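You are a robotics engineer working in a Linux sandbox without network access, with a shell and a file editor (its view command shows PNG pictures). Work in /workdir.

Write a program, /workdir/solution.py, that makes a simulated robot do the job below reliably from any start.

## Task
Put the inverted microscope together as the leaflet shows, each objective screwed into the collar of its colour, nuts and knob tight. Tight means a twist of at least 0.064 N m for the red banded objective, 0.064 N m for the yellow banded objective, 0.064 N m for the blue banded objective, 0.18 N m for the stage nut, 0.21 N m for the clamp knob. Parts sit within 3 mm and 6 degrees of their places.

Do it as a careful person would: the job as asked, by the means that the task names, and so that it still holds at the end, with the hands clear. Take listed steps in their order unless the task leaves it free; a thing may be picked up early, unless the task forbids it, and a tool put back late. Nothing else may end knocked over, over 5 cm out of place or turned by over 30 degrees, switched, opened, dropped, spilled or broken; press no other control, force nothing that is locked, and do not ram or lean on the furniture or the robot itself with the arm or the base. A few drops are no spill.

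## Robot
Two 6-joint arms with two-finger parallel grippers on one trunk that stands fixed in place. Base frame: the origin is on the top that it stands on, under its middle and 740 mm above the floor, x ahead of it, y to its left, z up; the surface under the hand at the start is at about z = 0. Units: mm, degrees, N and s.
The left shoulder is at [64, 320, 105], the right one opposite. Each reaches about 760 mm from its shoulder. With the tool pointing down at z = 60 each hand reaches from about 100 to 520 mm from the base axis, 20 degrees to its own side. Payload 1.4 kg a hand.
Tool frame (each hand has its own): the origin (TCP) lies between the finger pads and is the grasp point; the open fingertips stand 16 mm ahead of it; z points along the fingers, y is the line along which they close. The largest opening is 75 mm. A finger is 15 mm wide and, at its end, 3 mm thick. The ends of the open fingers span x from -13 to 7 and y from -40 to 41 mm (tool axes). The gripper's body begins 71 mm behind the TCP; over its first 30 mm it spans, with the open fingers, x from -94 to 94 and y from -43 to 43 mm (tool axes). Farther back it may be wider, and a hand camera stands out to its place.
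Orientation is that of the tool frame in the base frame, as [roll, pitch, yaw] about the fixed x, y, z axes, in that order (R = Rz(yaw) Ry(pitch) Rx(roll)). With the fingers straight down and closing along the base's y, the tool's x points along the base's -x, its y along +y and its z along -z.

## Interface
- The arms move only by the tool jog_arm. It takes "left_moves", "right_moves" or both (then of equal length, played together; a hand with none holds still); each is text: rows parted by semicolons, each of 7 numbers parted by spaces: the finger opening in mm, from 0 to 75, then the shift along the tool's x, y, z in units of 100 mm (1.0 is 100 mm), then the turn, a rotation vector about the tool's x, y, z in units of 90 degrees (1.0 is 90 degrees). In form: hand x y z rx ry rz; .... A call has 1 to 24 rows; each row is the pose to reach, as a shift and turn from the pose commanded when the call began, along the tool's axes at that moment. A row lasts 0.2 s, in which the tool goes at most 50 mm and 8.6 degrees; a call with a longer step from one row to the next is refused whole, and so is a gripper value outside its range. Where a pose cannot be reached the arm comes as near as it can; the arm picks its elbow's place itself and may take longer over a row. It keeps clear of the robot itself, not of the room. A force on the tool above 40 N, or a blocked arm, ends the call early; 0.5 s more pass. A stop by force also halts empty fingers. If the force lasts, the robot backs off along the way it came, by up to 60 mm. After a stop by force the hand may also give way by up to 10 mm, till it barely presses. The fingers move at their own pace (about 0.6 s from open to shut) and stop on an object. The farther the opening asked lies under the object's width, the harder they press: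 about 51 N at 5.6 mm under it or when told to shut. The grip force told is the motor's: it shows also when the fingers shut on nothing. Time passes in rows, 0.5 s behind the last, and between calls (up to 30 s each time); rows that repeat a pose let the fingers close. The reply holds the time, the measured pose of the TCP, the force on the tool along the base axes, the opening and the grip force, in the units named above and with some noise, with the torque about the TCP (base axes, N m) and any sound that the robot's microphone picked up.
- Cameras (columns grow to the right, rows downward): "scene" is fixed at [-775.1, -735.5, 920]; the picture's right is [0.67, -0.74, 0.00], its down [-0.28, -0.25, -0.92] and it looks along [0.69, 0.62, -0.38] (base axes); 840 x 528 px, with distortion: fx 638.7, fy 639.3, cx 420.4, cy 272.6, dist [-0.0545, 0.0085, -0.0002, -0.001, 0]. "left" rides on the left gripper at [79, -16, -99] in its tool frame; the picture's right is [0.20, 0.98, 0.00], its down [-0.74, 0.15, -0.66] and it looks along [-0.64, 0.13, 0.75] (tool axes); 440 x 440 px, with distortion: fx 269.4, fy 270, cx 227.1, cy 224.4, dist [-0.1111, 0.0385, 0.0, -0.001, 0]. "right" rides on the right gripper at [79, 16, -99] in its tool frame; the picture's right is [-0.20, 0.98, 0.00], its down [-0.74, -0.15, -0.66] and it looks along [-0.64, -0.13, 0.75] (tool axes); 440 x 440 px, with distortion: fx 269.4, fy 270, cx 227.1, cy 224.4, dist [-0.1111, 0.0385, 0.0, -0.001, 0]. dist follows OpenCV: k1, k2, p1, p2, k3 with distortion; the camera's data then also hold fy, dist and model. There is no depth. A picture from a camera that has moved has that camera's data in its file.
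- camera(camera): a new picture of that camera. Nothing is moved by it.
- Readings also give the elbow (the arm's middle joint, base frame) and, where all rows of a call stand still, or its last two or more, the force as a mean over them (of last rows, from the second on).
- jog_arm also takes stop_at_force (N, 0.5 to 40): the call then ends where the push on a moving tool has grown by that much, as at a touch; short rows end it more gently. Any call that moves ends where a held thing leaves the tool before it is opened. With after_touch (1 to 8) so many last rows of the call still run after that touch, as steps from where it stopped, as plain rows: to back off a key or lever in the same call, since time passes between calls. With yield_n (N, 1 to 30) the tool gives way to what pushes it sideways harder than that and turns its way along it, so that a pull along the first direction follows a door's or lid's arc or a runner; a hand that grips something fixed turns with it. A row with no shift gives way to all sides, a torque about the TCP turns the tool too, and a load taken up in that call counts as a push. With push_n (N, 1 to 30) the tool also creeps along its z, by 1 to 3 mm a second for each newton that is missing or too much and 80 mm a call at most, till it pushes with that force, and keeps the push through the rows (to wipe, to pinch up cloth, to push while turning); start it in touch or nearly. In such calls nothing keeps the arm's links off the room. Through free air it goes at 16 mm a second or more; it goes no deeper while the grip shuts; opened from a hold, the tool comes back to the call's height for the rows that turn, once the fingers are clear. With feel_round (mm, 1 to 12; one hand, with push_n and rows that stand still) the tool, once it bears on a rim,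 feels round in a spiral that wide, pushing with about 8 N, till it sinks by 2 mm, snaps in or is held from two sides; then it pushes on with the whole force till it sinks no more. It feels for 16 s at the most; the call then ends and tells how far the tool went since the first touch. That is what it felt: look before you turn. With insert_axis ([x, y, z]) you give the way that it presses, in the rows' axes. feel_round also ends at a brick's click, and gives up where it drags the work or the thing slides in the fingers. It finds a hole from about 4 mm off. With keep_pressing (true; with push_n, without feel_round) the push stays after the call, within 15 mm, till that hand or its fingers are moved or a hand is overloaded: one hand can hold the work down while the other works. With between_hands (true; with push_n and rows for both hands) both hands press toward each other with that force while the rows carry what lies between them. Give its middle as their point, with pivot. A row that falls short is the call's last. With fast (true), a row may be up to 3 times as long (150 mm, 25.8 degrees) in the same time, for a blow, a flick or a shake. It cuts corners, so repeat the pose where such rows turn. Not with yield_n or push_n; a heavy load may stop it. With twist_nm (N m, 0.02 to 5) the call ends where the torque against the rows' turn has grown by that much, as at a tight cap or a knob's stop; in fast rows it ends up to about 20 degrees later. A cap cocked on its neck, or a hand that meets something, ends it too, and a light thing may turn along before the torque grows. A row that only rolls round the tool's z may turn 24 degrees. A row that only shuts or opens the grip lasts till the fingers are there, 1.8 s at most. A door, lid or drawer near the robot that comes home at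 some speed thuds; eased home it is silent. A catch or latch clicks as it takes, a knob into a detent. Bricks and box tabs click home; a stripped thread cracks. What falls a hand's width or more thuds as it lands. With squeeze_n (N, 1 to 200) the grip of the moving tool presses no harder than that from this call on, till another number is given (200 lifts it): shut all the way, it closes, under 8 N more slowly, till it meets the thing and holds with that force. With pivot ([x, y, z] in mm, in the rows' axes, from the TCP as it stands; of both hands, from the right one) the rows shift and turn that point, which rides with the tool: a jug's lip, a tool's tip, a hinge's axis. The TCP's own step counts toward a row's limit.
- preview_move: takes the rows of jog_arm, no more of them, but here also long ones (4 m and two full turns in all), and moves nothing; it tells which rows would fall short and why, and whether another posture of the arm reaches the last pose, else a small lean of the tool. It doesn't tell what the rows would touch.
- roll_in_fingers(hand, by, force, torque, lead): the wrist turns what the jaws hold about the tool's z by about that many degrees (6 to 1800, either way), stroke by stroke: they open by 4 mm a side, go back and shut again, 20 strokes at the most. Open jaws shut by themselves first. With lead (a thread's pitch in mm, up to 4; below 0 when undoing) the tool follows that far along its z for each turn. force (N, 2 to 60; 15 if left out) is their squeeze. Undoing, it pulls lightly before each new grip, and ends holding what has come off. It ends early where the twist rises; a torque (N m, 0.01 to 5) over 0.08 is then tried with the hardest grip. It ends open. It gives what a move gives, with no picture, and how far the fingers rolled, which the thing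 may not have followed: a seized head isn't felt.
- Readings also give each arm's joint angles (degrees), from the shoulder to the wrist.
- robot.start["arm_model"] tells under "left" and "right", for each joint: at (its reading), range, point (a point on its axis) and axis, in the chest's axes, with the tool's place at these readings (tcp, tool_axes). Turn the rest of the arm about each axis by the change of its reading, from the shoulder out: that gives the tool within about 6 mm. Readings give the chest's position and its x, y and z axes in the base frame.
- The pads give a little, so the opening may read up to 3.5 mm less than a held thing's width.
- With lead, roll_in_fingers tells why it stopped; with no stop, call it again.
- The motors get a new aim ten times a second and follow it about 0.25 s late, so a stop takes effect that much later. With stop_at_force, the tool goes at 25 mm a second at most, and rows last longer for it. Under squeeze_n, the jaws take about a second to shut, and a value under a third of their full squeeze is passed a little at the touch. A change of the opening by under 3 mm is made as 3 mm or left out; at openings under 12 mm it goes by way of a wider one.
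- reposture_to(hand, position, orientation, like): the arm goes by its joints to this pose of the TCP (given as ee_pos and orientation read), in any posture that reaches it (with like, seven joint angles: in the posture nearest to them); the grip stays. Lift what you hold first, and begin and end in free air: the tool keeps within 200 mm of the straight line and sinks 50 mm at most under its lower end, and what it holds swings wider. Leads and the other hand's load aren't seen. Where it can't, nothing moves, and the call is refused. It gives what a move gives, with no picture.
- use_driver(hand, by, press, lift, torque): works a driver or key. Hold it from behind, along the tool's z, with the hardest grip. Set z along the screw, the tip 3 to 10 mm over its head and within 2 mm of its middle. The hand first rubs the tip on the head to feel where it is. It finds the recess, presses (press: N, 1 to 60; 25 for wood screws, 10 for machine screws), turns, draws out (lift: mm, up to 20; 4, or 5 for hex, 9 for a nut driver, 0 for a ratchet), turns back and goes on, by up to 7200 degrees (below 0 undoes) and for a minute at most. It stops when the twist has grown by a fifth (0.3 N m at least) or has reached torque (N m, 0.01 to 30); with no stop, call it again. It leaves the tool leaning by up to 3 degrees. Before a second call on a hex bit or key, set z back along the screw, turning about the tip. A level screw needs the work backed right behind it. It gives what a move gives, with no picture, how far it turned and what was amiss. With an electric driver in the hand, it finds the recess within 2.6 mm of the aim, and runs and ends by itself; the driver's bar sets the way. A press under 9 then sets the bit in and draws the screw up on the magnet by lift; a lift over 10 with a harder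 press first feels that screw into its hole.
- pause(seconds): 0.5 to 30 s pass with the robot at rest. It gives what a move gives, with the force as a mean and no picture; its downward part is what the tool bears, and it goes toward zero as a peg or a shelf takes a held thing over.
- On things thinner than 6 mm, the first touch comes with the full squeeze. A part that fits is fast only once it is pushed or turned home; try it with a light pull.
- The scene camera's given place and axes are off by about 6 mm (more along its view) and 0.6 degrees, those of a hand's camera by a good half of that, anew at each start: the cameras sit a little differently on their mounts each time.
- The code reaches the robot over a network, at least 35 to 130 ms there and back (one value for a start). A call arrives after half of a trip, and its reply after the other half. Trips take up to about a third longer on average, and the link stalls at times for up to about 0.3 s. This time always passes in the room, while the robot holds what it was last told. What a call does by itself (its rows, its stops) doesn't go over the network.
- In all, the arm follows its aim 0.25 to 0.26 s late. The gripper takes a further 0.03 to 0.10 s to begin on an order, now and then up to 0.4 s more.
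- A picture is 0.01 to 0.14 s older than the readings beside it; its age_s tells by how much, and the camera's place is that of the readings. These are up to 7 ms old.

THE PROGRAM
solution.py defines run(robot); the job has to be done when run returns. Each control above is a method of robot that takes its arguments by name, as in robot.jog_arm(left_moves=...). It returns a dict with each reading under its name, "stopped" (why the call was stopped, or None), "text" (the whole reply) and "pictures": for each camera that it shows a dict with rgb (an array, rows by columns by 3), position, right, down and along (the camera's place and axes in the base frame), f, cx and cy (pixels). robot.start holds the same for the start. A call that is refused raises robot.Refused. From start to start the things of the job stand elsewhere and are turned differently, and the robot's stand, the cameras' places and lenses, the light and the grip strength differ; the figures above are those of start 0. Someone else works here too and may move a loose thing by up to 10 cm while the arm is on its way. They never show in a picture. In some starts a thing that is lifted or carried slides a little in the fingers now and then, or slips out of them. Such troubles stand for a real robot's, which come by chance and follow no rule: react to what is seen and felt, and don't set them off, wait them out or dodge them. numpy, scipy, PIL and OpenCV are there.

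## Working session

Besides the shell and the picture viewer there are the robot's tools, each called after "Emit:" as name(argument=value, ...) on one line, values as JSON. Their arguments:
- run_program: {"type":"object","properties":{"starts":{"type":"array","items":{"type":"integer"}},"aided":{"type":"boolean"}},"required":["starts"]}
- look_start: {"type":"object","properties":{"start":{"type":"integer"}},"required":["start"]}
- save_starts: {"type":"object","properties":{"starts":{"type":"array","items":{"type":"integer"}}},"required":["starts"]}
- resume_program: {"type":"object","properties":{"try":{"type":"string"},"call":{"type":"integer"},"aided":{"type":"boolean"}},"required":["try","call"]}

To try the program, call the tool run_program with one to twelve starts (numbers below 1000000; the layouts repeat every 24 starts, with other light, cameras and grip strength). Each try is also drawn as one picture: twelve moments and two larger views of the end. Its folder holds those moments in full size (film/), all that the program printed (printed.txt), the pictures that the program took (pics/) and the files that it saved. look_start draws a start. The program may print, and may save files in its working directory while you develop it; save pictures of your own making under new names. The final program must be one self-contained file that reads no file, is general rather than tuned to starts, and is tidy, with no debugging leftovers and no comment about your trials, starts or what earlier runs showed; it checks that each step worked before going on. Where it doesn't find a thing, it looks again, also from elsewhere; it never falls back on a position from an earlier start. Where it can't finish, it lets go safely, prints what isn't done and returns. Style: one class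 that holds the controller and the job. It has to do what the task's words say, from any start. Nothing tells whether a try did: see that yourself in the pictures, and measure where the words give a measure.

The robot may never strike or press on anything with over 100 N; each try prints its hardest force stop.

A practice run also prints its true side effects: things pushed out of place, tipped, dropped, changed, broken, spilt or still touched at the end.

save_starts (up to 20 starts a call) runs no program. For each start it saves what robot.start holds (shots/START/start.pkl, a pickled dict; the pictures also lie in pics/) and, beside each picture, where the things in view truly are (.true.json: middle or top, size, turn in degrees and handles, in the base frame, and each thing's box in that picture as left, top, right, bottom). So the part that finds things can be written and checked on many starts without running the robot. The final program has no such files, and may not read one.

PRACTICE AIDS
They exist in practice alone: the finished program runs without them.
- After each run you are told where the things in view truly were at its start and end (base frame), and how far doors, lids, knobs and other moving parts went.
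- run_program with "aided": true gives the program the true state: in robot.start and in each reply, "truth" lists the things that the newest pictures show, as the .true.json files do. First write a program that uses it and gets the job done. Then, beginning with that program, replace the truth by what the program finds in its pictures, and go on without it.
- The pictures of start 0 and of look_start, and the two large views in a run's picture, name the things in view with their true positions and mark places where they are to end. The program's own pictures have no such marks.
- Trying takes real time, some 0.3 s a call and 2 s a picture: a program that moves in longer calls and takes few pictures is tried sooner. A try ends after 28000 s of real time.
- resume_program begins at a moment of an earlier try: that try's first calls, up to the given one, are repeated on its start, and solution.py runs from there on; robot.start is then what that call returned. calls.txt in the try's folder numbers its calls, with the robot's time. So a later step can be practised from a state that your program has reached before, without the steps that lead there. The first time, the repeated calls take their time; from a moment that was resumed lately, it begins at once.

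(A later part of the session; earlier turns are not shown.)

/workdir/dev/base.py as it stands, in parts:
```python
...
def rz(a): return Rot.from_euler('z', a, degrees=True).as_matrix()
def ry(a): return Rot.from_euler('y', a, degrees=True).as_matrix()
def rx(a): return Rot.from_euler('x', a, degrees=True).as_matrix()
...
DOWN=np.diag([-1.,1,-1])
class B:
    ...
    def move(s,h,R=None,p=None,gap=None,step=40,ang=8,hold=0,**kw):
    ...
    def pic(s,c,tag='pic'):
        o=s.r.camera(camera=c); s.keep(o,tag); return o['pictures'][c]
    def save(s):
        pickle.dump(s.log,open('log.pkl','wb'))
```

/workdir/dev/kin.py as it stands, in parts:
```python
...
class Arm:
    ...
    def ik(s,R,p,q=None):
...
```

Emit:
run_program(starts=[0])

```text
start 0: the program ran to its end; ended at 15 s after 19 calls; force stops 0; side effects: none; picture: runs/003_start0/film.png
truly, at the start (base frame, mm): microscope stand middle [330.0, 290.0, 66.0], turned -82.0 degrees; nosepiece middle [195.0, 531.0, 13.0], turned -90.0 degrees; stage plate middle [195.0, 22.0, 5.0], turned -100.0 degrees; dish ring middle [379.0, 525.0, 9.0], turned -89.0 degrees; culture dish middle [370.0, -114.0, 7.0], turned -116.0 degrees; lamp pillar middle [320.0, -25.0, 91.0], turned -54.0 degrees; lamp arm middle [468.0, -80.0, 11.0], turned -101.0 degrees; condenser middle [492.0, 531.0, 24.0], turned -72.0 degrees; light filter middle [197.0, -142.0, 7.0], turned -65.0 degrees; lamp housing middle [477.0, 617.0, 25.0], turned -86.0 degrees; eyepiece middle [267.0, 634.0, 27.0], turned -112.0 degrees; eyecup middle [380.0, 619.0, 10.0], turned -108.0 degrees; eyepiece middle [536.0, 681.0, 27.0], turned -124.0 degrees; eyecup middle [424.0, 692.0, 10.0], turned -65.0 degrees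; red banded objective middle [107.0, 511.0, 17.0], turned -103.0 degrees; yellow banded objective middle [216.0, 670.0, 20.0], turned -78.0 degrees
truly, at the end (base frame, mm): microscope stand middle [330.0, 290.0, 66.0], turned -82.0 degrees; nosepiece middle [195.0, 531.0, 13.0], turned -90.0 degrees; stage plate middle [195.0, 22.0, 5.0], turned -100.0 degrees; dish ring middle [379.0, 525.0, 9.0], turned -89.0 degrees; culture dish middle [370.0, -114.0, 7.0], turned -116.0 degrees; lamp pillar middle [320.0, -25.0, 91.0], turned -54.0 degrees; lamp arm middle [468.0, -80.0, 11.0], turned -101.0 degrees; condenser middle [492.0, 531.0, 24.0], turned -72.0 degrees; light filter middle [197.0, -142.0, 7.0], turned -65.0 degrees; lamp housing middle [477.0, 617.0, 25.0], turned -86.0 degrees; eyepiece middle [267.0, 634.0, 27.0], turned -112.0 degrees; eyepiece middle [536.0, 681.0, 27.0], turned -124.0 degrees; eyecup middle [424.0, 692.0, 10.0], turned -65.0 degrees; red banded objective middle [107.0, 511.0, 17.0], turned -103.0 degrees; yellow banded objective middle [216.0, 670.0, 20.0], turned -78.0 degrees; blue banded objective middle [284.0, 570.0, 23.0], turned -89.0 degrees
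/workdir/runs/003_start0 True
ik (array([-76.5,  -8.1,  84.3,  78.9,  72.7, -32.6]), np.float64(0.0024573898205481025))
left t 2.0 cmd [150. 560. 250.] err [-2.9 -0.3 -1.6] rot [-0.3  0.5 -0.1] F [1.1, 2.0, 1.9] gap 74.9 q [-76.8, -8.0, 0.0, 84.4, 79.3, 73.0, -33.2]
ik (array([  0. , -12.9,  78. ,  84.9,  90. ,   0. ]), np.float64(0.00011142577513441339))
left t 4.4 cmd [300. 300. 290.] err [-0.9  0.4 -0.8] rot [-0.1 -0.1 -0.3] F [-1.4, 0.7, -3.2] gap 74.9 q [-0.3, -13.3, 0.0, 78.4, 84.7, 89.7, -0.4]
ik (array([ 1.8,  8.4, 66. , 75.7, 90.9,  1.6]), np.float64(0.000917830418701409))
left t 6.0 cmd [420. 290. 260.] err [-2.  -0.9 -1.8] rot [-0.1  0.1 -0.1] F [-2.8, -0.3, -3.4] gap 74.9 q [1.9, 7.8, 0.0, 67.1, 75.3, 90.8, 1.6]
ik (array([-11.4,  29.7,  42.7,  78.1,  84.3,  -9.9]), np.float64(0.006695690780083443))
left t 7.6 cmd [500. 380. 235.] err [-0.1 -0.8  1. ] rot [ 0.3 -0.3  0.3] F [-5.9, -0.6, -4.2] gap 74.9 q [-11.2, 29.3, 0.0, 43.2, 77.6, 84.7, -9.6]
ik (array([ 1.5, 26.7, 47.6, 75.7, 90.7,  1.3]), np.float64(0.0010844508393814322))
left t 9.0 cmd [500. 290. 235.] err [-1.7 -1.4  0.6] rot [ 0.   0.4 -0.4] F [5.4, 1.4, 4.0] gap 74.9 q [1.6, 26.8, 0.0, 47.1, 76.4, 90.6, 1.0]
ik (array([14.2, 31.7, 39.5, 79.6, 97.1, 12.4]), np.float64(0.0066142133516081045))
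left t 10.4 cmd [500. 200. 235.] err [ 0.  -1.8  1.6] rot [-0.1 -0.3 -0.5] F [-5.7, 1.7, -4.3] gap 74.9 q [14.4, 31.7, 0.0, 39.2, 79.6, 96.9, 12.2]
ik (array([13.9, 31.1, 56. , 78.4, 93.6, 13.4]), np.float64(0.00024199176799911284))
left t 11.9 cmd [465. 200. 160.] err [-1.2 -0.5 -2.3] rot [ 0.2  0.1 -0.1] F [1.2, -0.5, 0.3] gap 74.9 q [14.1, 30.8, 0.0, 56.9, 77.9, 93.8, 13.4]
ik (array([ 1.4, 27.4, 61.7, 75.9, 90.4,  1.4]), np.float64(0.0107998312578815))
left t 13.3 cmd [465. 290. 160.] err [-1.3 -0.2 -1. ] rot [0.3 0.2 0.2] F [3.5, 0.0, 1.6] gap 74.9 q [1.6, 27.2, 0.0, 62.1, 75.9, 90.8, 1.7]
ik (array([-11.2,  29.7,  58.1,  77.4,  87.1, -10.8]), np.float64(0.000555482272109571))
left t 14.7 cmd [465. 380. 160.] err [ 1.  -1.4  0.9] rot [ 0.4 -0.3  0.2] F [-5.3, -0.7, -2.7] gap 74.9 q [-10.8, 29.6, 0.0, 58.2, 77.2, 87.6, -10.3]
```

```bash
cd /workdir; ls runs/003_start0 runs/003_start0/pics; cat runs/003_start0/calls.txt | cut -c1-200; cat > dev/mont.py <<'E'
import sys
from PIL import Image, ImageDraw
def mont(files,out,cols=3,scale=1,rot=0):
    ims=[Image.open(f).convert('RGB').rotate(rot) for f in files]
    w,h=ims[0].size; w=int(w*scale);h=int(h*scale)
    M=Image.new('RGB',(w*cols,h*((len(ims)+cols-1)//cols)))
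    for i,(im,f) in enumerate(zip(ims,files)):
        im=im.resize((w,h),Image.LANCZOS); ImageDraw.Draw(im).text((3,3),f.split('/')[-1],fill=(255,255,0)); M.paste(im,(w*(i%cols),h*(i//cols)))
    M.save(out)
if __name__=='__main__':
    mont(sys.argv[5:],sys.argv[1],int(sys.argv[2]),float(sys.argv[3]),int(sys.argv[4]))
E
python3 dev/mont.py v/m.png 3 1.2 180 $(ls runs/003_start0/pics/*left.png | tail -9)
```

```text
runs/003_start0:
calls.txt
film
film.png
log.pkl
pics
printed.txt
solution.py

runs/003_start0/pics:
000_left.json
000_left.png
000_right.json
000_right.png
000_scene.json
000_scene.png
002_left.json
002_left.png
004_left.json
004_left.png
007_left.json
007_left.png
009_left.json
009_left.png
011_left.json
011_left.png
013_left.json
013_left.png
016_left.json
016_left.png
018_left.json
018_left.png
020_left.json
020_left.png
021_scene.json
021_scene.png
1 2.0 s jog_arm
2 2.2 s camera
3 4.4 s jog_arm
4 4.5 s camera
5 6.0 s jog_arm
6 6.2 s camera
7 7.6 s jog_arm
8 7.8 s camera
9 9.0 s jog_arm
10 9.2 s camera
11 10.4 s jog_arm
12 10.6 s camera
13 11.9 s jog_arm
14 12.1 s camera
15 13.3 s jog_arm
16 13.4 s camera
17 14.7 s jog_arm
18 14.8 s camera
19 15.0 s camera
```

View /workdir/v/m.png

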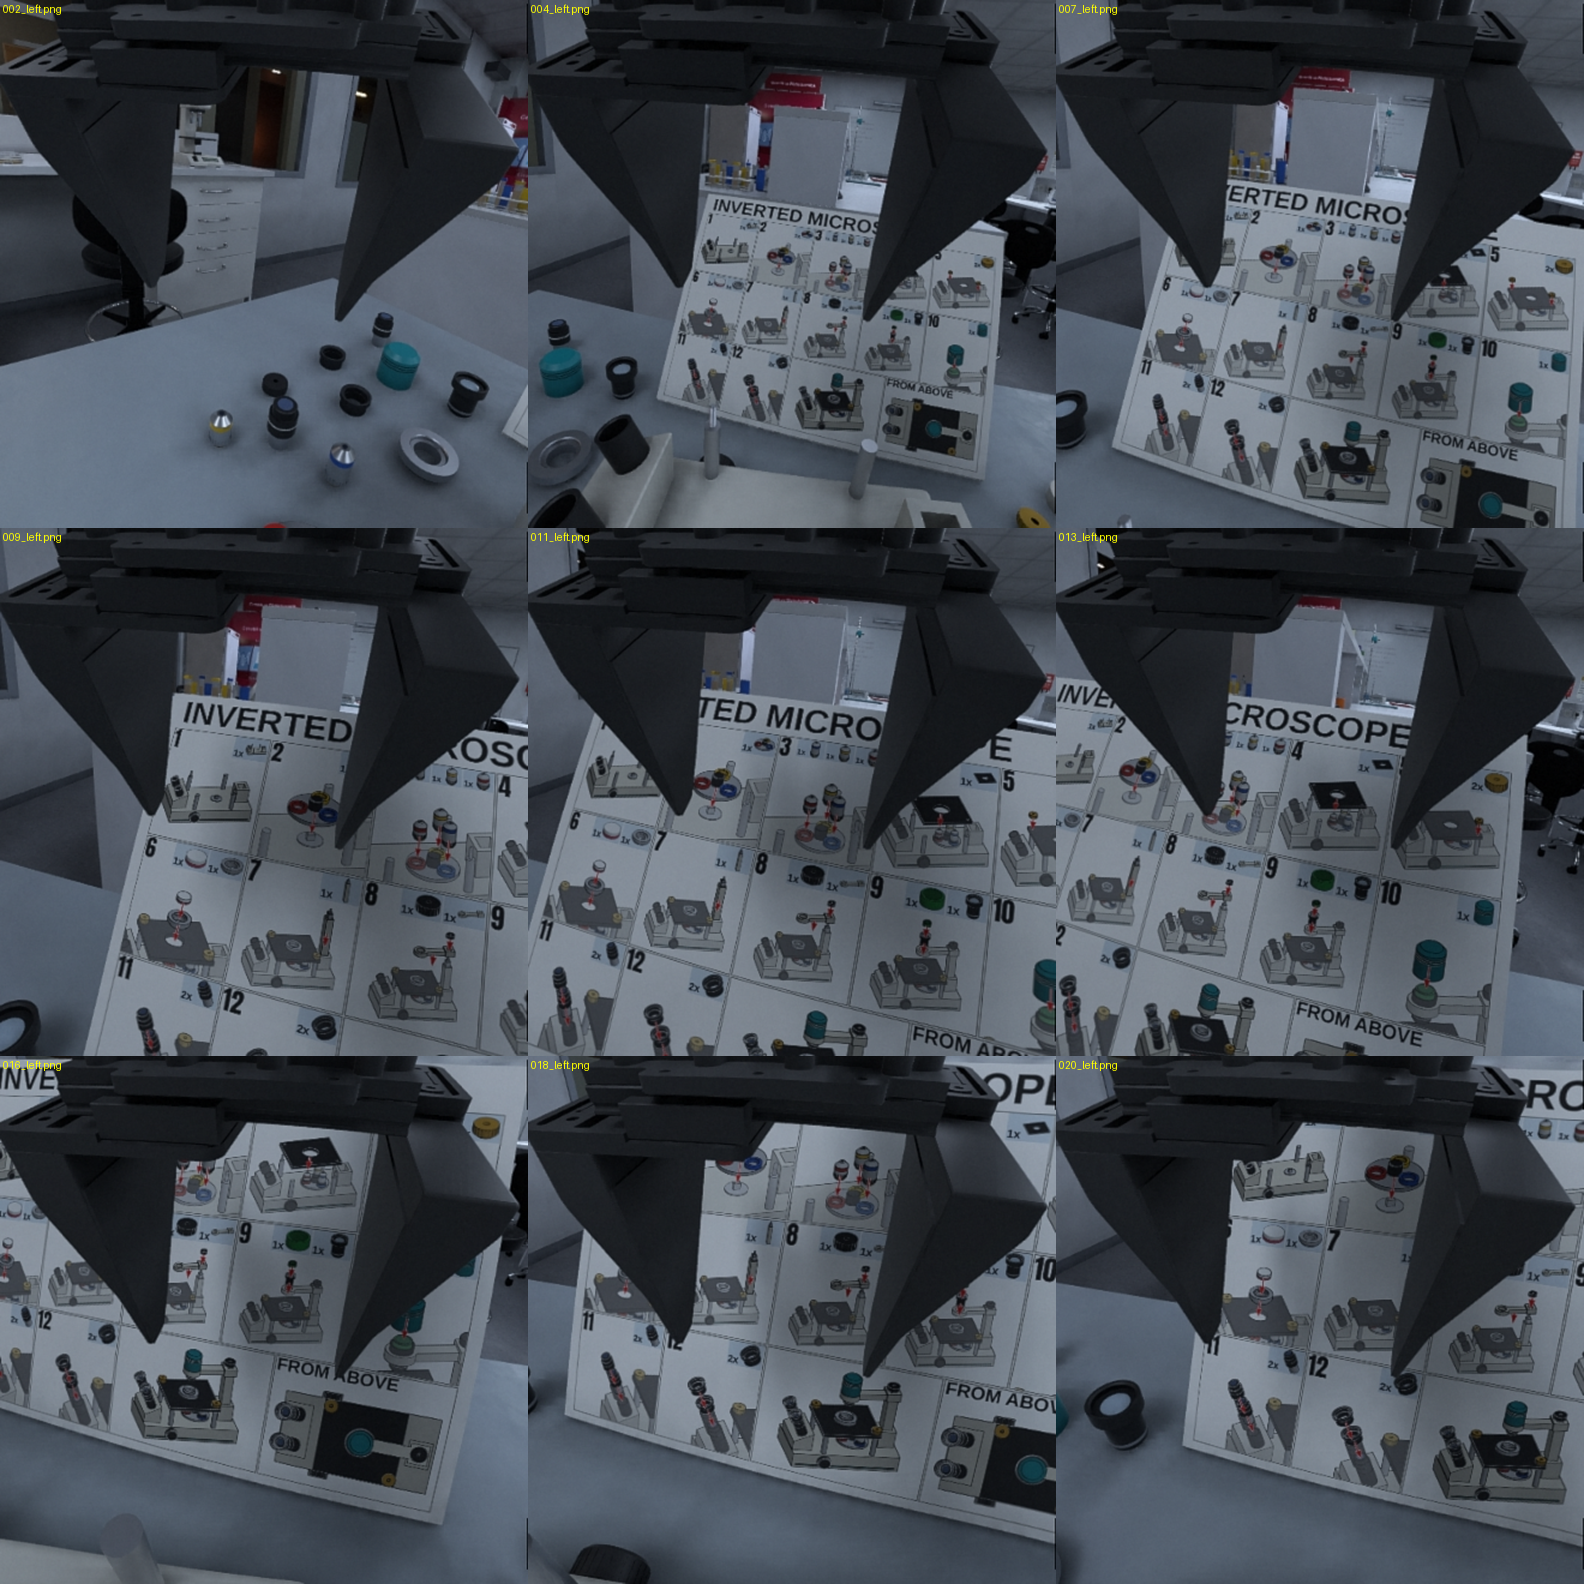

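```bash
cd /workdir; cat > dev/zoom.py <<'E'
import sys,numpy as np
from PIL import Image
def zoom(f,out,box=None,scale=3,rot=0,gain=1.0):
    im=Image.open(f).convert('RGB')
    if box: im=im.crop(box)
    a=np.asarray(im).astype(float)/255; a=np.clip(a*gain,0,1)**0.8
    im=Image.fromarray((a*255).astype('uint8')).rotate(rot)
    im.resize((int(im.width*scale),int(im.height*scale)),Image.BICUBIC).save(out)
E
python3 -c "
import sys; sys.path.insert(0,'dev')
from zoom import *
zoom('runs/003_start0/pics/013_left.png','v/a.png',(0,0,440,300),3.6,180,1.5)
zoom('runs/003_start0/pics/009_left.png','v/b.png',(0,0,380,300),4,180,1.5)
zoom('runs/003_start0/pics/016_left.png','v/c.png',(40,20,440,220),4,180,1.5)
zoom('runs/003_start0/pics/002_left.png','v/d.png',(0,0,300,200),5,180,1.5)
"
```

```text
(no output)
```

View /workdir/v/a.png

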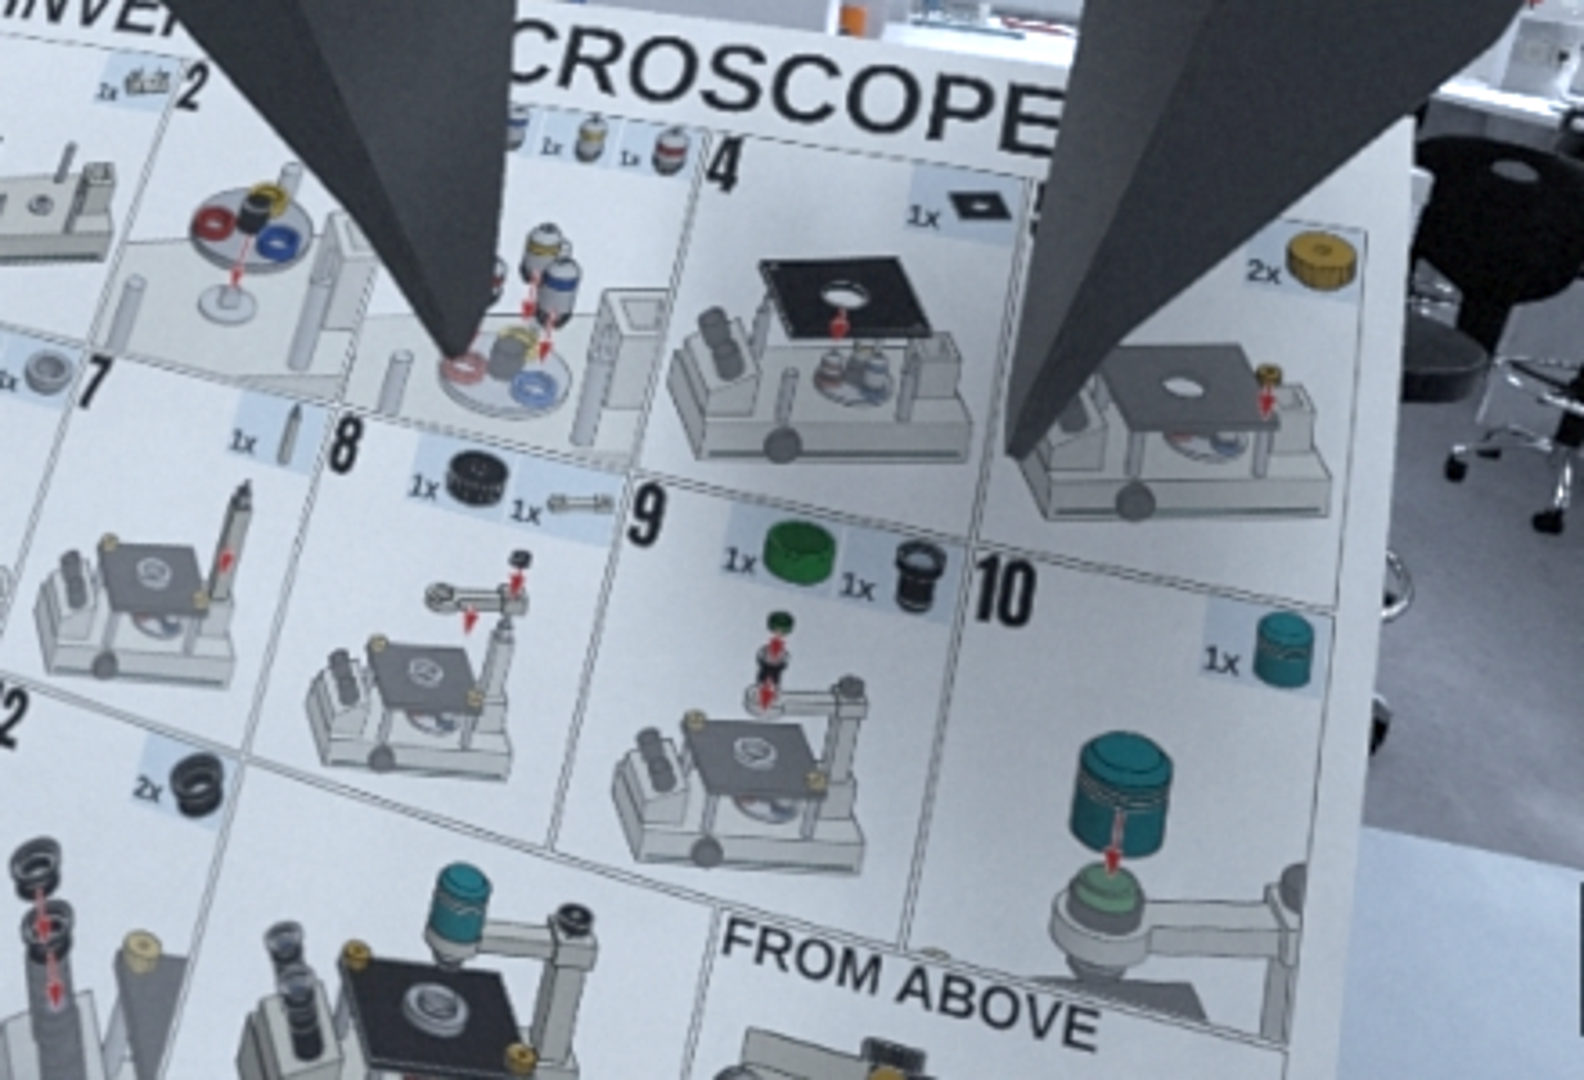

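View /workdir/v/b.png

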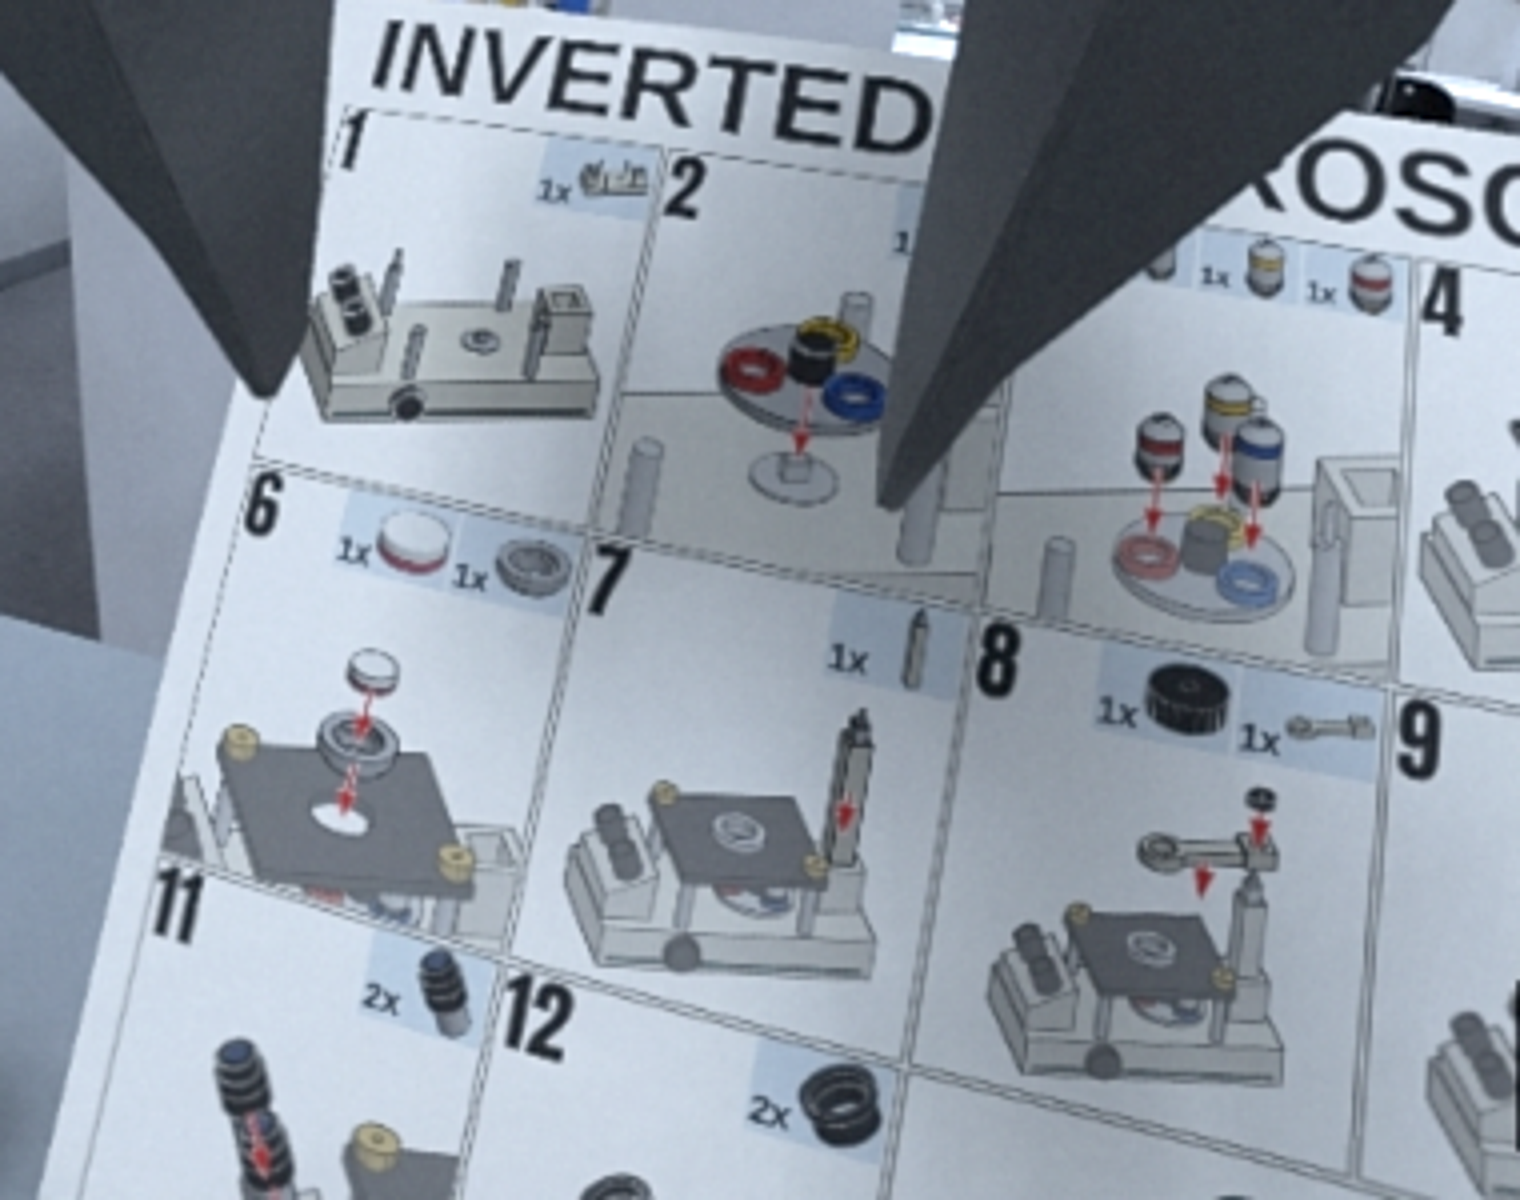

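View /workdir/v/c.png

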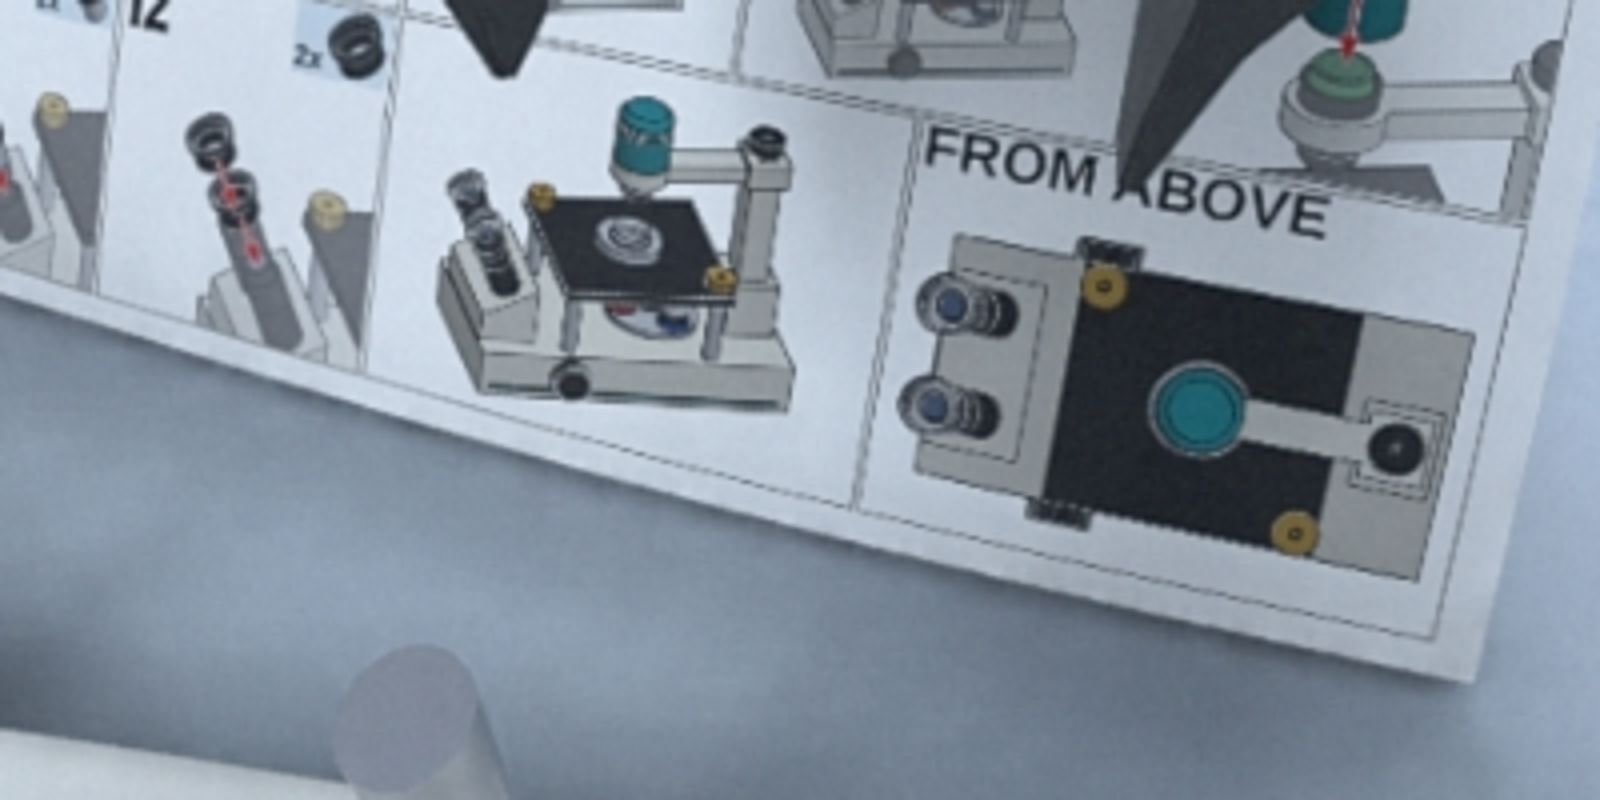

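View /workdir/v/d.png

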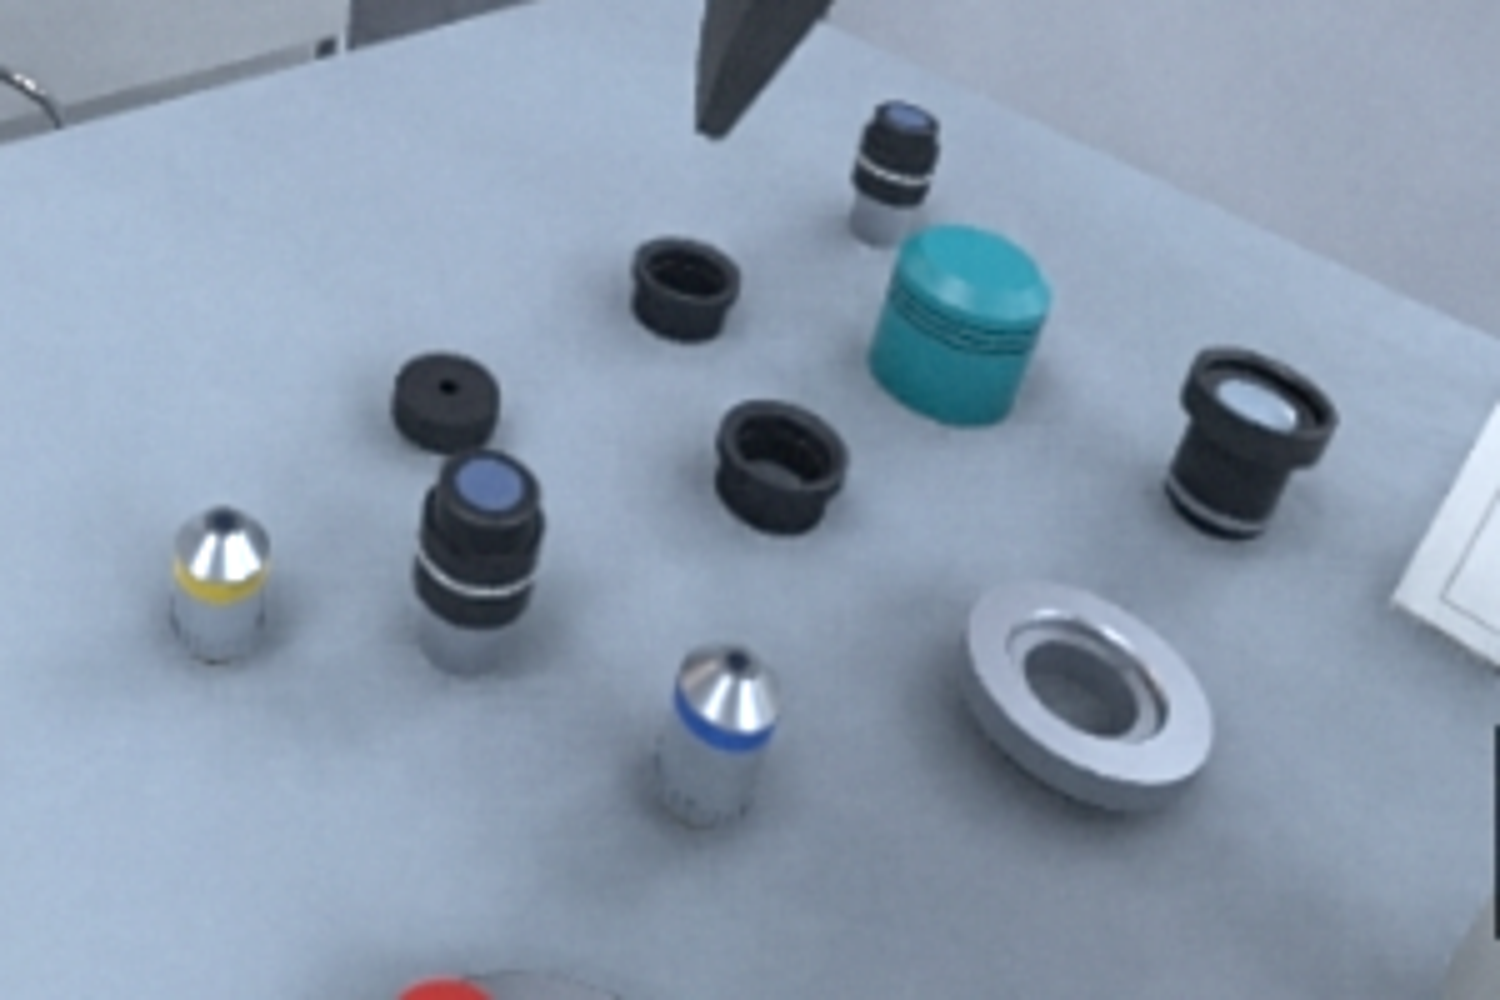

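View /workdir/runs/003_start0/film.png

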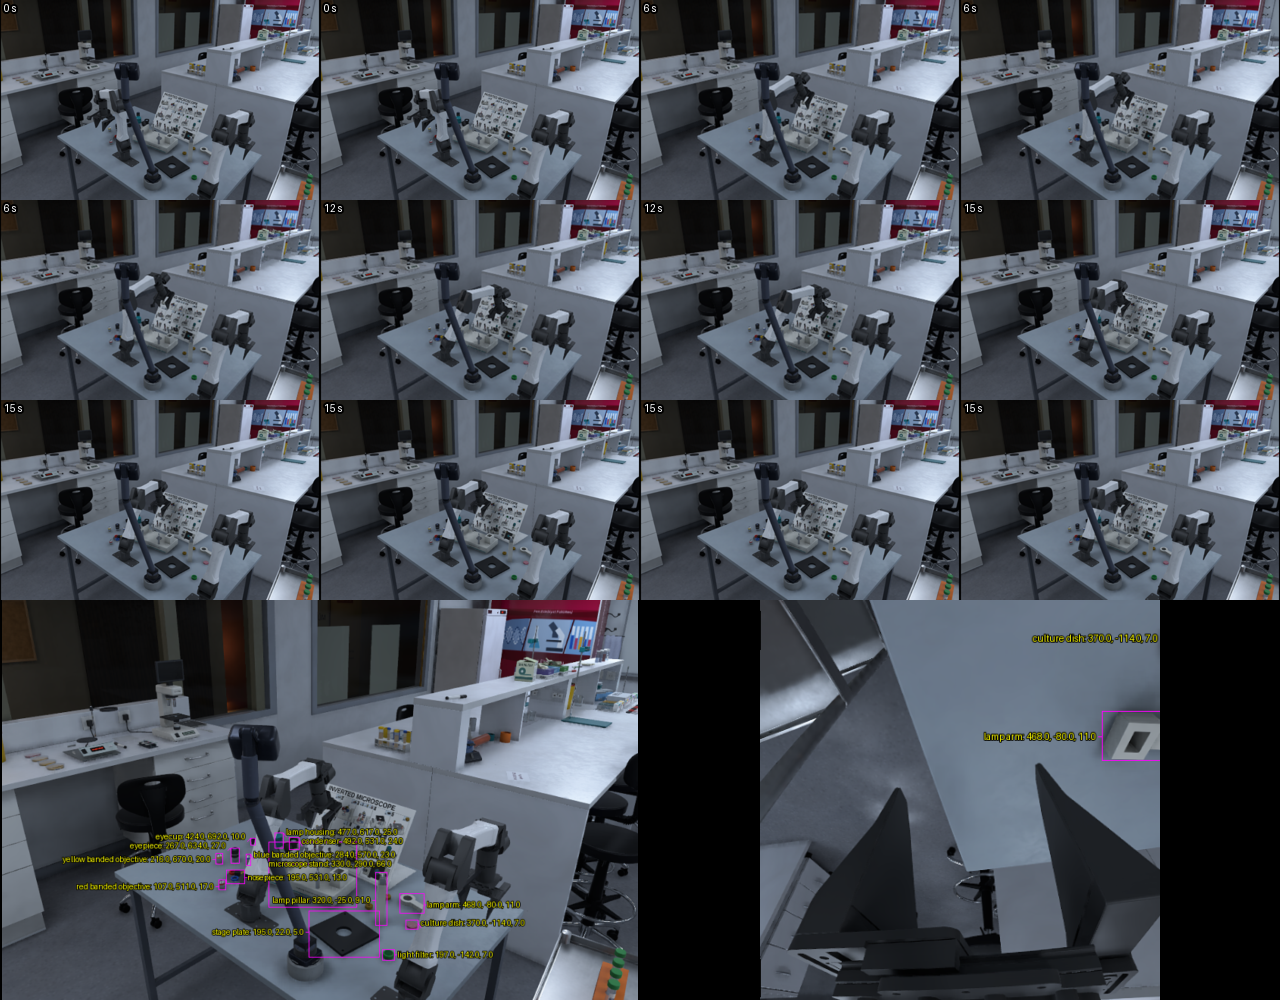

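```bash
cd /workdir; ls -la runs/003_start0/film; python3 -c "
import pickle
l=pickle.load(open('runs/003_start0/log.pkl','rb'))
print(l[1][2]['text']); print(l[1][2].keys()); print(l[2][2]['text']); print(l[2][2].keys())
"
```

```text
total 3384
drwxr-xr-x 2 agent agent   4096 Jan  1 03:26 .
drwxr-xr-x 4 agent agent   4096 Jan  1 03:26 ..
-rw-r--r-- 1 agent agent 291314 Jan  1  1970 00_0s.png
-rw-r--r-- 1 agent agent 291314 Jan  1  1970 01_0s.png
-rw-r--r-- 1 agent agent 281195 Jan  1  1970 02_6s.png
-rw-r--r-- 1 agent agent 281195 Jan  1  1970 03_6s.png
-rw-r--r-- 1 agent agent 281195 Jan  1  1970 04_6s.png
-rw-r--r-- 1 agent agent 279953 Jan  1  1970 05_12s.png
-rw-r--r-- 1 agent agent 279953 Jan  1  1970 06_12s.png
-rw-r--r-- 1 agent agent 290126 Jan  1  1970 07_15s.png
-rw-r--r-- 1 agent agent 290126 Jan  1  1970 08_15s.png
-rw-r--r-- 1 agent agent 290126 Jan  1  1970 09_15s.png
-rw-r--r-- 1 agent agent 290649 Jan  1  1970 10_15s.png
-rw-r--r-- 1 agent agent 290649 Jan  1  1970 11_15s.png
t: 2.0
left_ee_pos: [147.1, 559.7, 248.4]
left_orientation: [179.9, 29.4, -140.1]
left_contact_force: [1.1, 2.0, 1.9]
left_wrist_torque: [-0.06, 0.05, 0.03]
left_finger_gap: 74.9
left_gripper_force: 0.0
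left_joint angles: [-76.8, -8.0, 0.0, 84.4, 79.3, 73.0, -33.2]
left_elbow: [56.1, 284.0, 366.1]
right_ee_pos: [397.7, -297.8, 129.5]
right_orientation: [179.9, -0.5, 179.7]
right_contact_force: [-1.0, -0.4, 0.2]
right_wrist_torque: [-0.02, 0.01, 0.04]
right_finger_gap: 74.9
right_gripper_force: 0.1
right_joint angles: [0.3, 25.3, 0.0, 72.6, 82.6, 89.9, 0.6]
right_elbow: [192.9, -299.1, 344.1]
left joints allow a turn about the tool's z of: [80.0, -160.0]
chest position: [-0.1, -0.1, 104.9]
chest axes: [[1.0, 0.0, 0.0], [0.0, 1.0, 0.0], [0.0, 0.0, 1.0]]
dict_keys(['stopped', 'text', 't', 'left_ee_pos', 'left_orientation', 'left_contact_force', 'left_wrist_torque', 'left_finger_gap', 'left_gripper_force', 'left_joint angles', 'left_elbow', 'right_ee_pos', 'right_orientation', 'right_contact_force', 'right_wrist_torque', 'right_finger_gap', 'right_gripper_force', 'right_joint angles', 'right_elbow', "left joints allow a turn about the tool's z of", 'chest position', 'chest axes', 'pictures'])
taken
dict_keys(['stopped', 'text', 'taken', 'pictures'])
```

```bash
cd /workdir; cat > dev/e2.py <<'E'
def run(robot):
    b=B(robot)
    A={h:Arm(robot.start['arm_model'][h]) for h in ('left','right')}
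    def go(h,p,tilt,yaw=0,side=0,az=None,pic=True):
        if az is None: az=yaw
        R=rz(az)@ry(-tilt)@rx(side)@rz(yaw-az)@DOWN
        q,e=A[h].ik(R,np.array(p,float))
        if e>1: print('skip',p,tilt,yaw,q); return
        b.move(h,R,p)
        if pic: b.pic(h)
    h='left'
    # parts on the left
    go(h,[110,540,110],0,0)
    go(h,[190,520,70],0,0)
    go(h,[200,520,70],0,60)
    go(h,[200,600,90],0,60)
    go(h,[270,600,90],0,40)
    go(h,[350,540,80],0,20)
    go(h,[380,620,80],0,50)
    go(h,[430,560,90],10,20)
    go(h,[420,640,90],15,30)
    go(h,[330,560,70],30,20)
    go(h,[200,560,80],30,50)
    go(h,[130,480,60],25,50)
    go(h,[220,500,160],0,0)
    # stand
    go(h,[250,420,165],0,-45)
    go(h,[320,440,160],0,-90)
    go(h,[330,380,160],0,-60)
    go(h,[300,380,165],0,0)
    go(h,[300,290,165],0,0)
    go(h,[300,200,165],0,0)
    go(h,[340,200,160],0,-60)
    go(h,[340,270,160],0,-90)
    go(h,[340,300,160],0,60)
    go(h,[340,220,160],0,90)
    go(h,[330,350,160],0,100)
    go(h,[380,280,150],0,0)
    go(h,[330,270,120],0,0)
    go(h,[330,230,125],0,-45)
    go(h,[330,290,125],0,70)
    go(h,[240,290,160],15,0)
    go(h,[230,200,160],25,0)
    go(h,[220,290,130],40,0)
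    go(h,[220,400,140],40,0)
    go(h,[230,430,170],30,-30)
    go(h,[250,300,240],20,0)
    go(h,[300,300,240],20,-70,az=0)
    go(h,[300,300,240],20,70,az=0)
    go(h,[400,300,200],20,-90,az=0)
    go(h,[400,250,200],20,90,az=0)
    go(h,[200,500,200],20,60,pic=False)
    h='right'
    go(h,[330,-250,130],0,45)
    go(h,[370,-150,80],0,45)
    go(h,[450,-130,80],10,45)
    go(h,[460,-60,80],15,50)
    go(h,[450,-130,80],10,45,pic=False)
    go(h,[300,-200,100],0,45)
    go(h,[190,-160,70],0,60)
    go(h,[180,-60,100],0,60)
    go(h,[180,20,120],0,70)
    go(h,[200,30,160],0,20)
    go(h,[220,-130,200],25,45)
    go(h,[240,-120,130],45,45)
    go(h,[240,-120,230],40,45)
    go(h,[290,-50,240],20,45)
    go(h,[310,40,240],25,55)
    go(h,[330,100,200],30,55)
    go(h,[330,110,100],30,55)
    b.pic('scene')
    b.save()
E
cat dev/base.py dev/kin.py dev/e2.py > solution.py
```

```text
(no output)
```

Emit:
run_program(starts=[0], aided=true)

```text
start 0: the program ran to its end; ended at 101 s after 107 calls; force stops 0; side effects: none; picture: runs/004_start0/film.png
truly, at the start (base frame, mm): microscope stand middle [330.0, 290.0, 66.0], turned -82.0 degrees; nosepiece middle [195.0, 531.0, 13.0], turned -90.0 degrees; stage plate middle [195.0, 22.0, 5.0], turned -100.0 degrees; dish ring middle [379.0, 525.0, 9.0], turned -89.0 degrees; culture dish middle [370.0, -114.0, 7.0], turned -116.0 degrees; lamp pillar middle [320.0, -25.0, 91.0], turned -54.0 degrees; lamp arm middle [468.0, -80.0, 11.0], turned -101.0 degrees; condenser middle [492.0, 531.0, 24.0], turned -72.0 degrees; light filter middle [197.0, -142.0, 7.0], turned -65.0 degrees; lamp housing middle [477.0, 617.0, 25.0], turned -86.0 degrees; eyepiece middle [267.0, 634.0,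 27.0], turned -112.0 degrees; eyecup middle [380.0, 619.0, 10.0], turned -108.0 degrees; eyepiece middle [536.0, 681.0, 27.0], turned -124.0 degrees; eyecup middle [424.0, 692.0, 10.0], turned -65.0 degrees; red banded objective middle [107.0, 511.0, 17.0], turned -103.0 degrees; yellow banded objective middle [216.0, 670.0, 20.0], turned -78.0 degrees
truly, at the end (base frame, mm): microscope stand middle [330.0, 290.0, 66.0], turned -82.0 degrees; nosepiece middle [195.0, 531.0, 13.0], turned -90.0 degrees; stage plate middle [195.0, 22.0, 5.0], turned -100.0 degrees; culture dish middle [370.0, -114.0, 7.0], turned -116.0 degrees; lamp pillar middle [257.0, 74.0, 26.0], turned 22.0 degrees; lamp arm middle [468.0, -80.0, 11.0], turned -101.0 degrees; condenser middle [492.0, 531.0, 24.0], turned -72.0 degrees; light filter middle [197.0, -142.0, 7.0], turned -65.0 degrees; lamp housing middle [477.0, 617.0, 25.0], turned -86.0 degrees; eyepiece middle [267.0, 634.0, 27.0], turned -112.0 degrees; eyecup middle [380.0, 619.0, 10.0], turned -108.0 degrees; eyepiece middle [536.0, 681.0, 27.0], turned -124.0 degrees; eyecup middle [424.0, 692.0, 10.0], turned -65.0 degrees; red banded objective middle [107.0, 511.0, 17.0], turned -103.0 degrees; yellow banded objective middle [216.0, 670.0, 20.0], turned -78.0 degrees; blue banded objective middle [284.0, 570.0, 23.0], turned -89.0 degrees
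8, 1.0] gap 74.9 q [14.9, 8.7, 0.0, 94.3, 77.0, 89.9, -29.8]
right t 82.0 cmd [ 370. -150.   80.] err [-24.7 -49.2  20.7] rot [-2.3  2.   0.8] F [-6.2, -6.5, -2.0] gap 74.9 q [23.4, 18.3, 0.0, 89.5, 75.1, 91.4, -22.4]
right t 83.4 cmd [ 450. -130.   80.] err [-21.7 -44.1  20.2] rot [-0.9  1.4  0.9] F [-5.1, -2.2, -2.2] gap 74.9 q [20.0, 28.3, 0.0, 73.8, 70.4, 86.0, -25.6]
right t 84.6 cmd [460. -60.  80.] err [-17.4 -54.4  19.7] rot [-1.1  1.  -0.7] F [-4.2, -2.3, -2.2] gap 74.9 q [26.1, 32.3, 0.0, 68.0, 67.2, 84.7, -22.6]
right t 85.9 cmd [ 450. -130.   80.] err [-17.5 -51.   18.7] rot [-0.5  0.4 -1.2] F [0.5, -0.5, -0.1] gap 74.9 q [18.8, 27.7, 0.0, 75.1, 68.7, 86.1, -24.7]
right t 87.6 cmd [ 300. -200.  100.] err [-15.8 -49.5  19.8] rot [-0.8  0.  -1.6] F [2.7, 1.8, 0.9] gap 74.9 q [18.0, -0.5, 0.0, 106.4, 74.4, 90.8, -25.4]
right t 88.9 cmd [ 190. -160.   70.] err [ 30.4 -68.2  37.2] rot [-1.4  1.5 -7.9] F [2.5, -1.2, 0.6] gap 74.9 q [29.8, -10.4, 0.0, 118.4, 74.0, 90.3, -22.3]
right t 89.9 cmd [180. -60. 100.] err [  40.4 -168.2    7.2] rot [-1.4  1.5 -7.8] F [2.6, -0.9, -1.3] gap 74.9 q [29.8, -10.4, 0.0, 118.4, 74.0, 90.3, -22.3]
right t 90.9 cmd [180.  20. 120.] err [  40.4 -248.2  -12.8] rot [ -1.5   1.4 -17.8] F [1.4, -0.7, -1.2] gap 74.9 q [29.8, -10.4, 0.0, 118.4, 74.0, 90.3, -22.3]
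skip [200, 30, 160] 0 20 [62.3 28.4 60.8 88.  90.  42.3]
right t 92.7 cmd [ 220. -130.  200.] err [  -6.5 -250.8  -12.1] rot [ -1.2   0.5 -18.6] F [0.1, 2.8, -1.8] gap 74.9 q [-35.3, -25.9, 0.0, 109.4, 84.1, 69.4, -59.7]
right t 94.1 cmd [ 240. -120.  130.] err [  -5.4 -259.3  -13.3] rot [ -0.6   0.9 -18.8] F [0.4, -0.2, 1.5] gap 74.9 q [-49.3, -31.1, 0.0, 133.0, 64.6, 47.9, -70.3]
right t 95.5 cmd [ 240. -120.  230.] err [  -2.2 -258.   -14.5] rot [ -0.6   0.3 -17.9] F [-1.2, 1.0, -1.7] gap 74.9 q [-44.0, -25.3, 0.0, 105.8, 84.4, 53.2, -66.2]
right t 96.9 cmd [290. -50. 240.] err [  15.7 -277.3  -14.4] rot [ -0.9   0.3 -17.5] F [-2.2, 0.8, -3.0] gap 74.9 q [-7.7, -7.8, 0.0, 87.8, 83.8, 79.5, -33.8]
right t 98.3 cmd [310.  40. 240.] err [  40.7 -287.6  -15.5] rot [ -0.9   0.8 -17.7] F [-1.3, -0.6, -1.7] gap 74.9 q [7.6, -1.8, 0.0, 83.6, 77.3, 78.5, -27.5]
right t 99.4 cmd [330. 100. 200.] err [  57.  -296.6  -16.2] rot [ -0.9   0.8 -17.4] F [0.1, -0.5, 1.5] gap 74.9 q [14.9, 0.7, 0.0, 92.2, 60.2, 79.5, -20.1]
right t 100.9 cmd [330. 110. 100.] err [  66.3 -297.3  -14.5] rot [ -0.1  -0.4 -18.5] F [1.0, -1.2, 4.1] gap 74.9 q [16.1, 1.9, 0.0, 113.9, 35.5, 80.1, -18.0]
```

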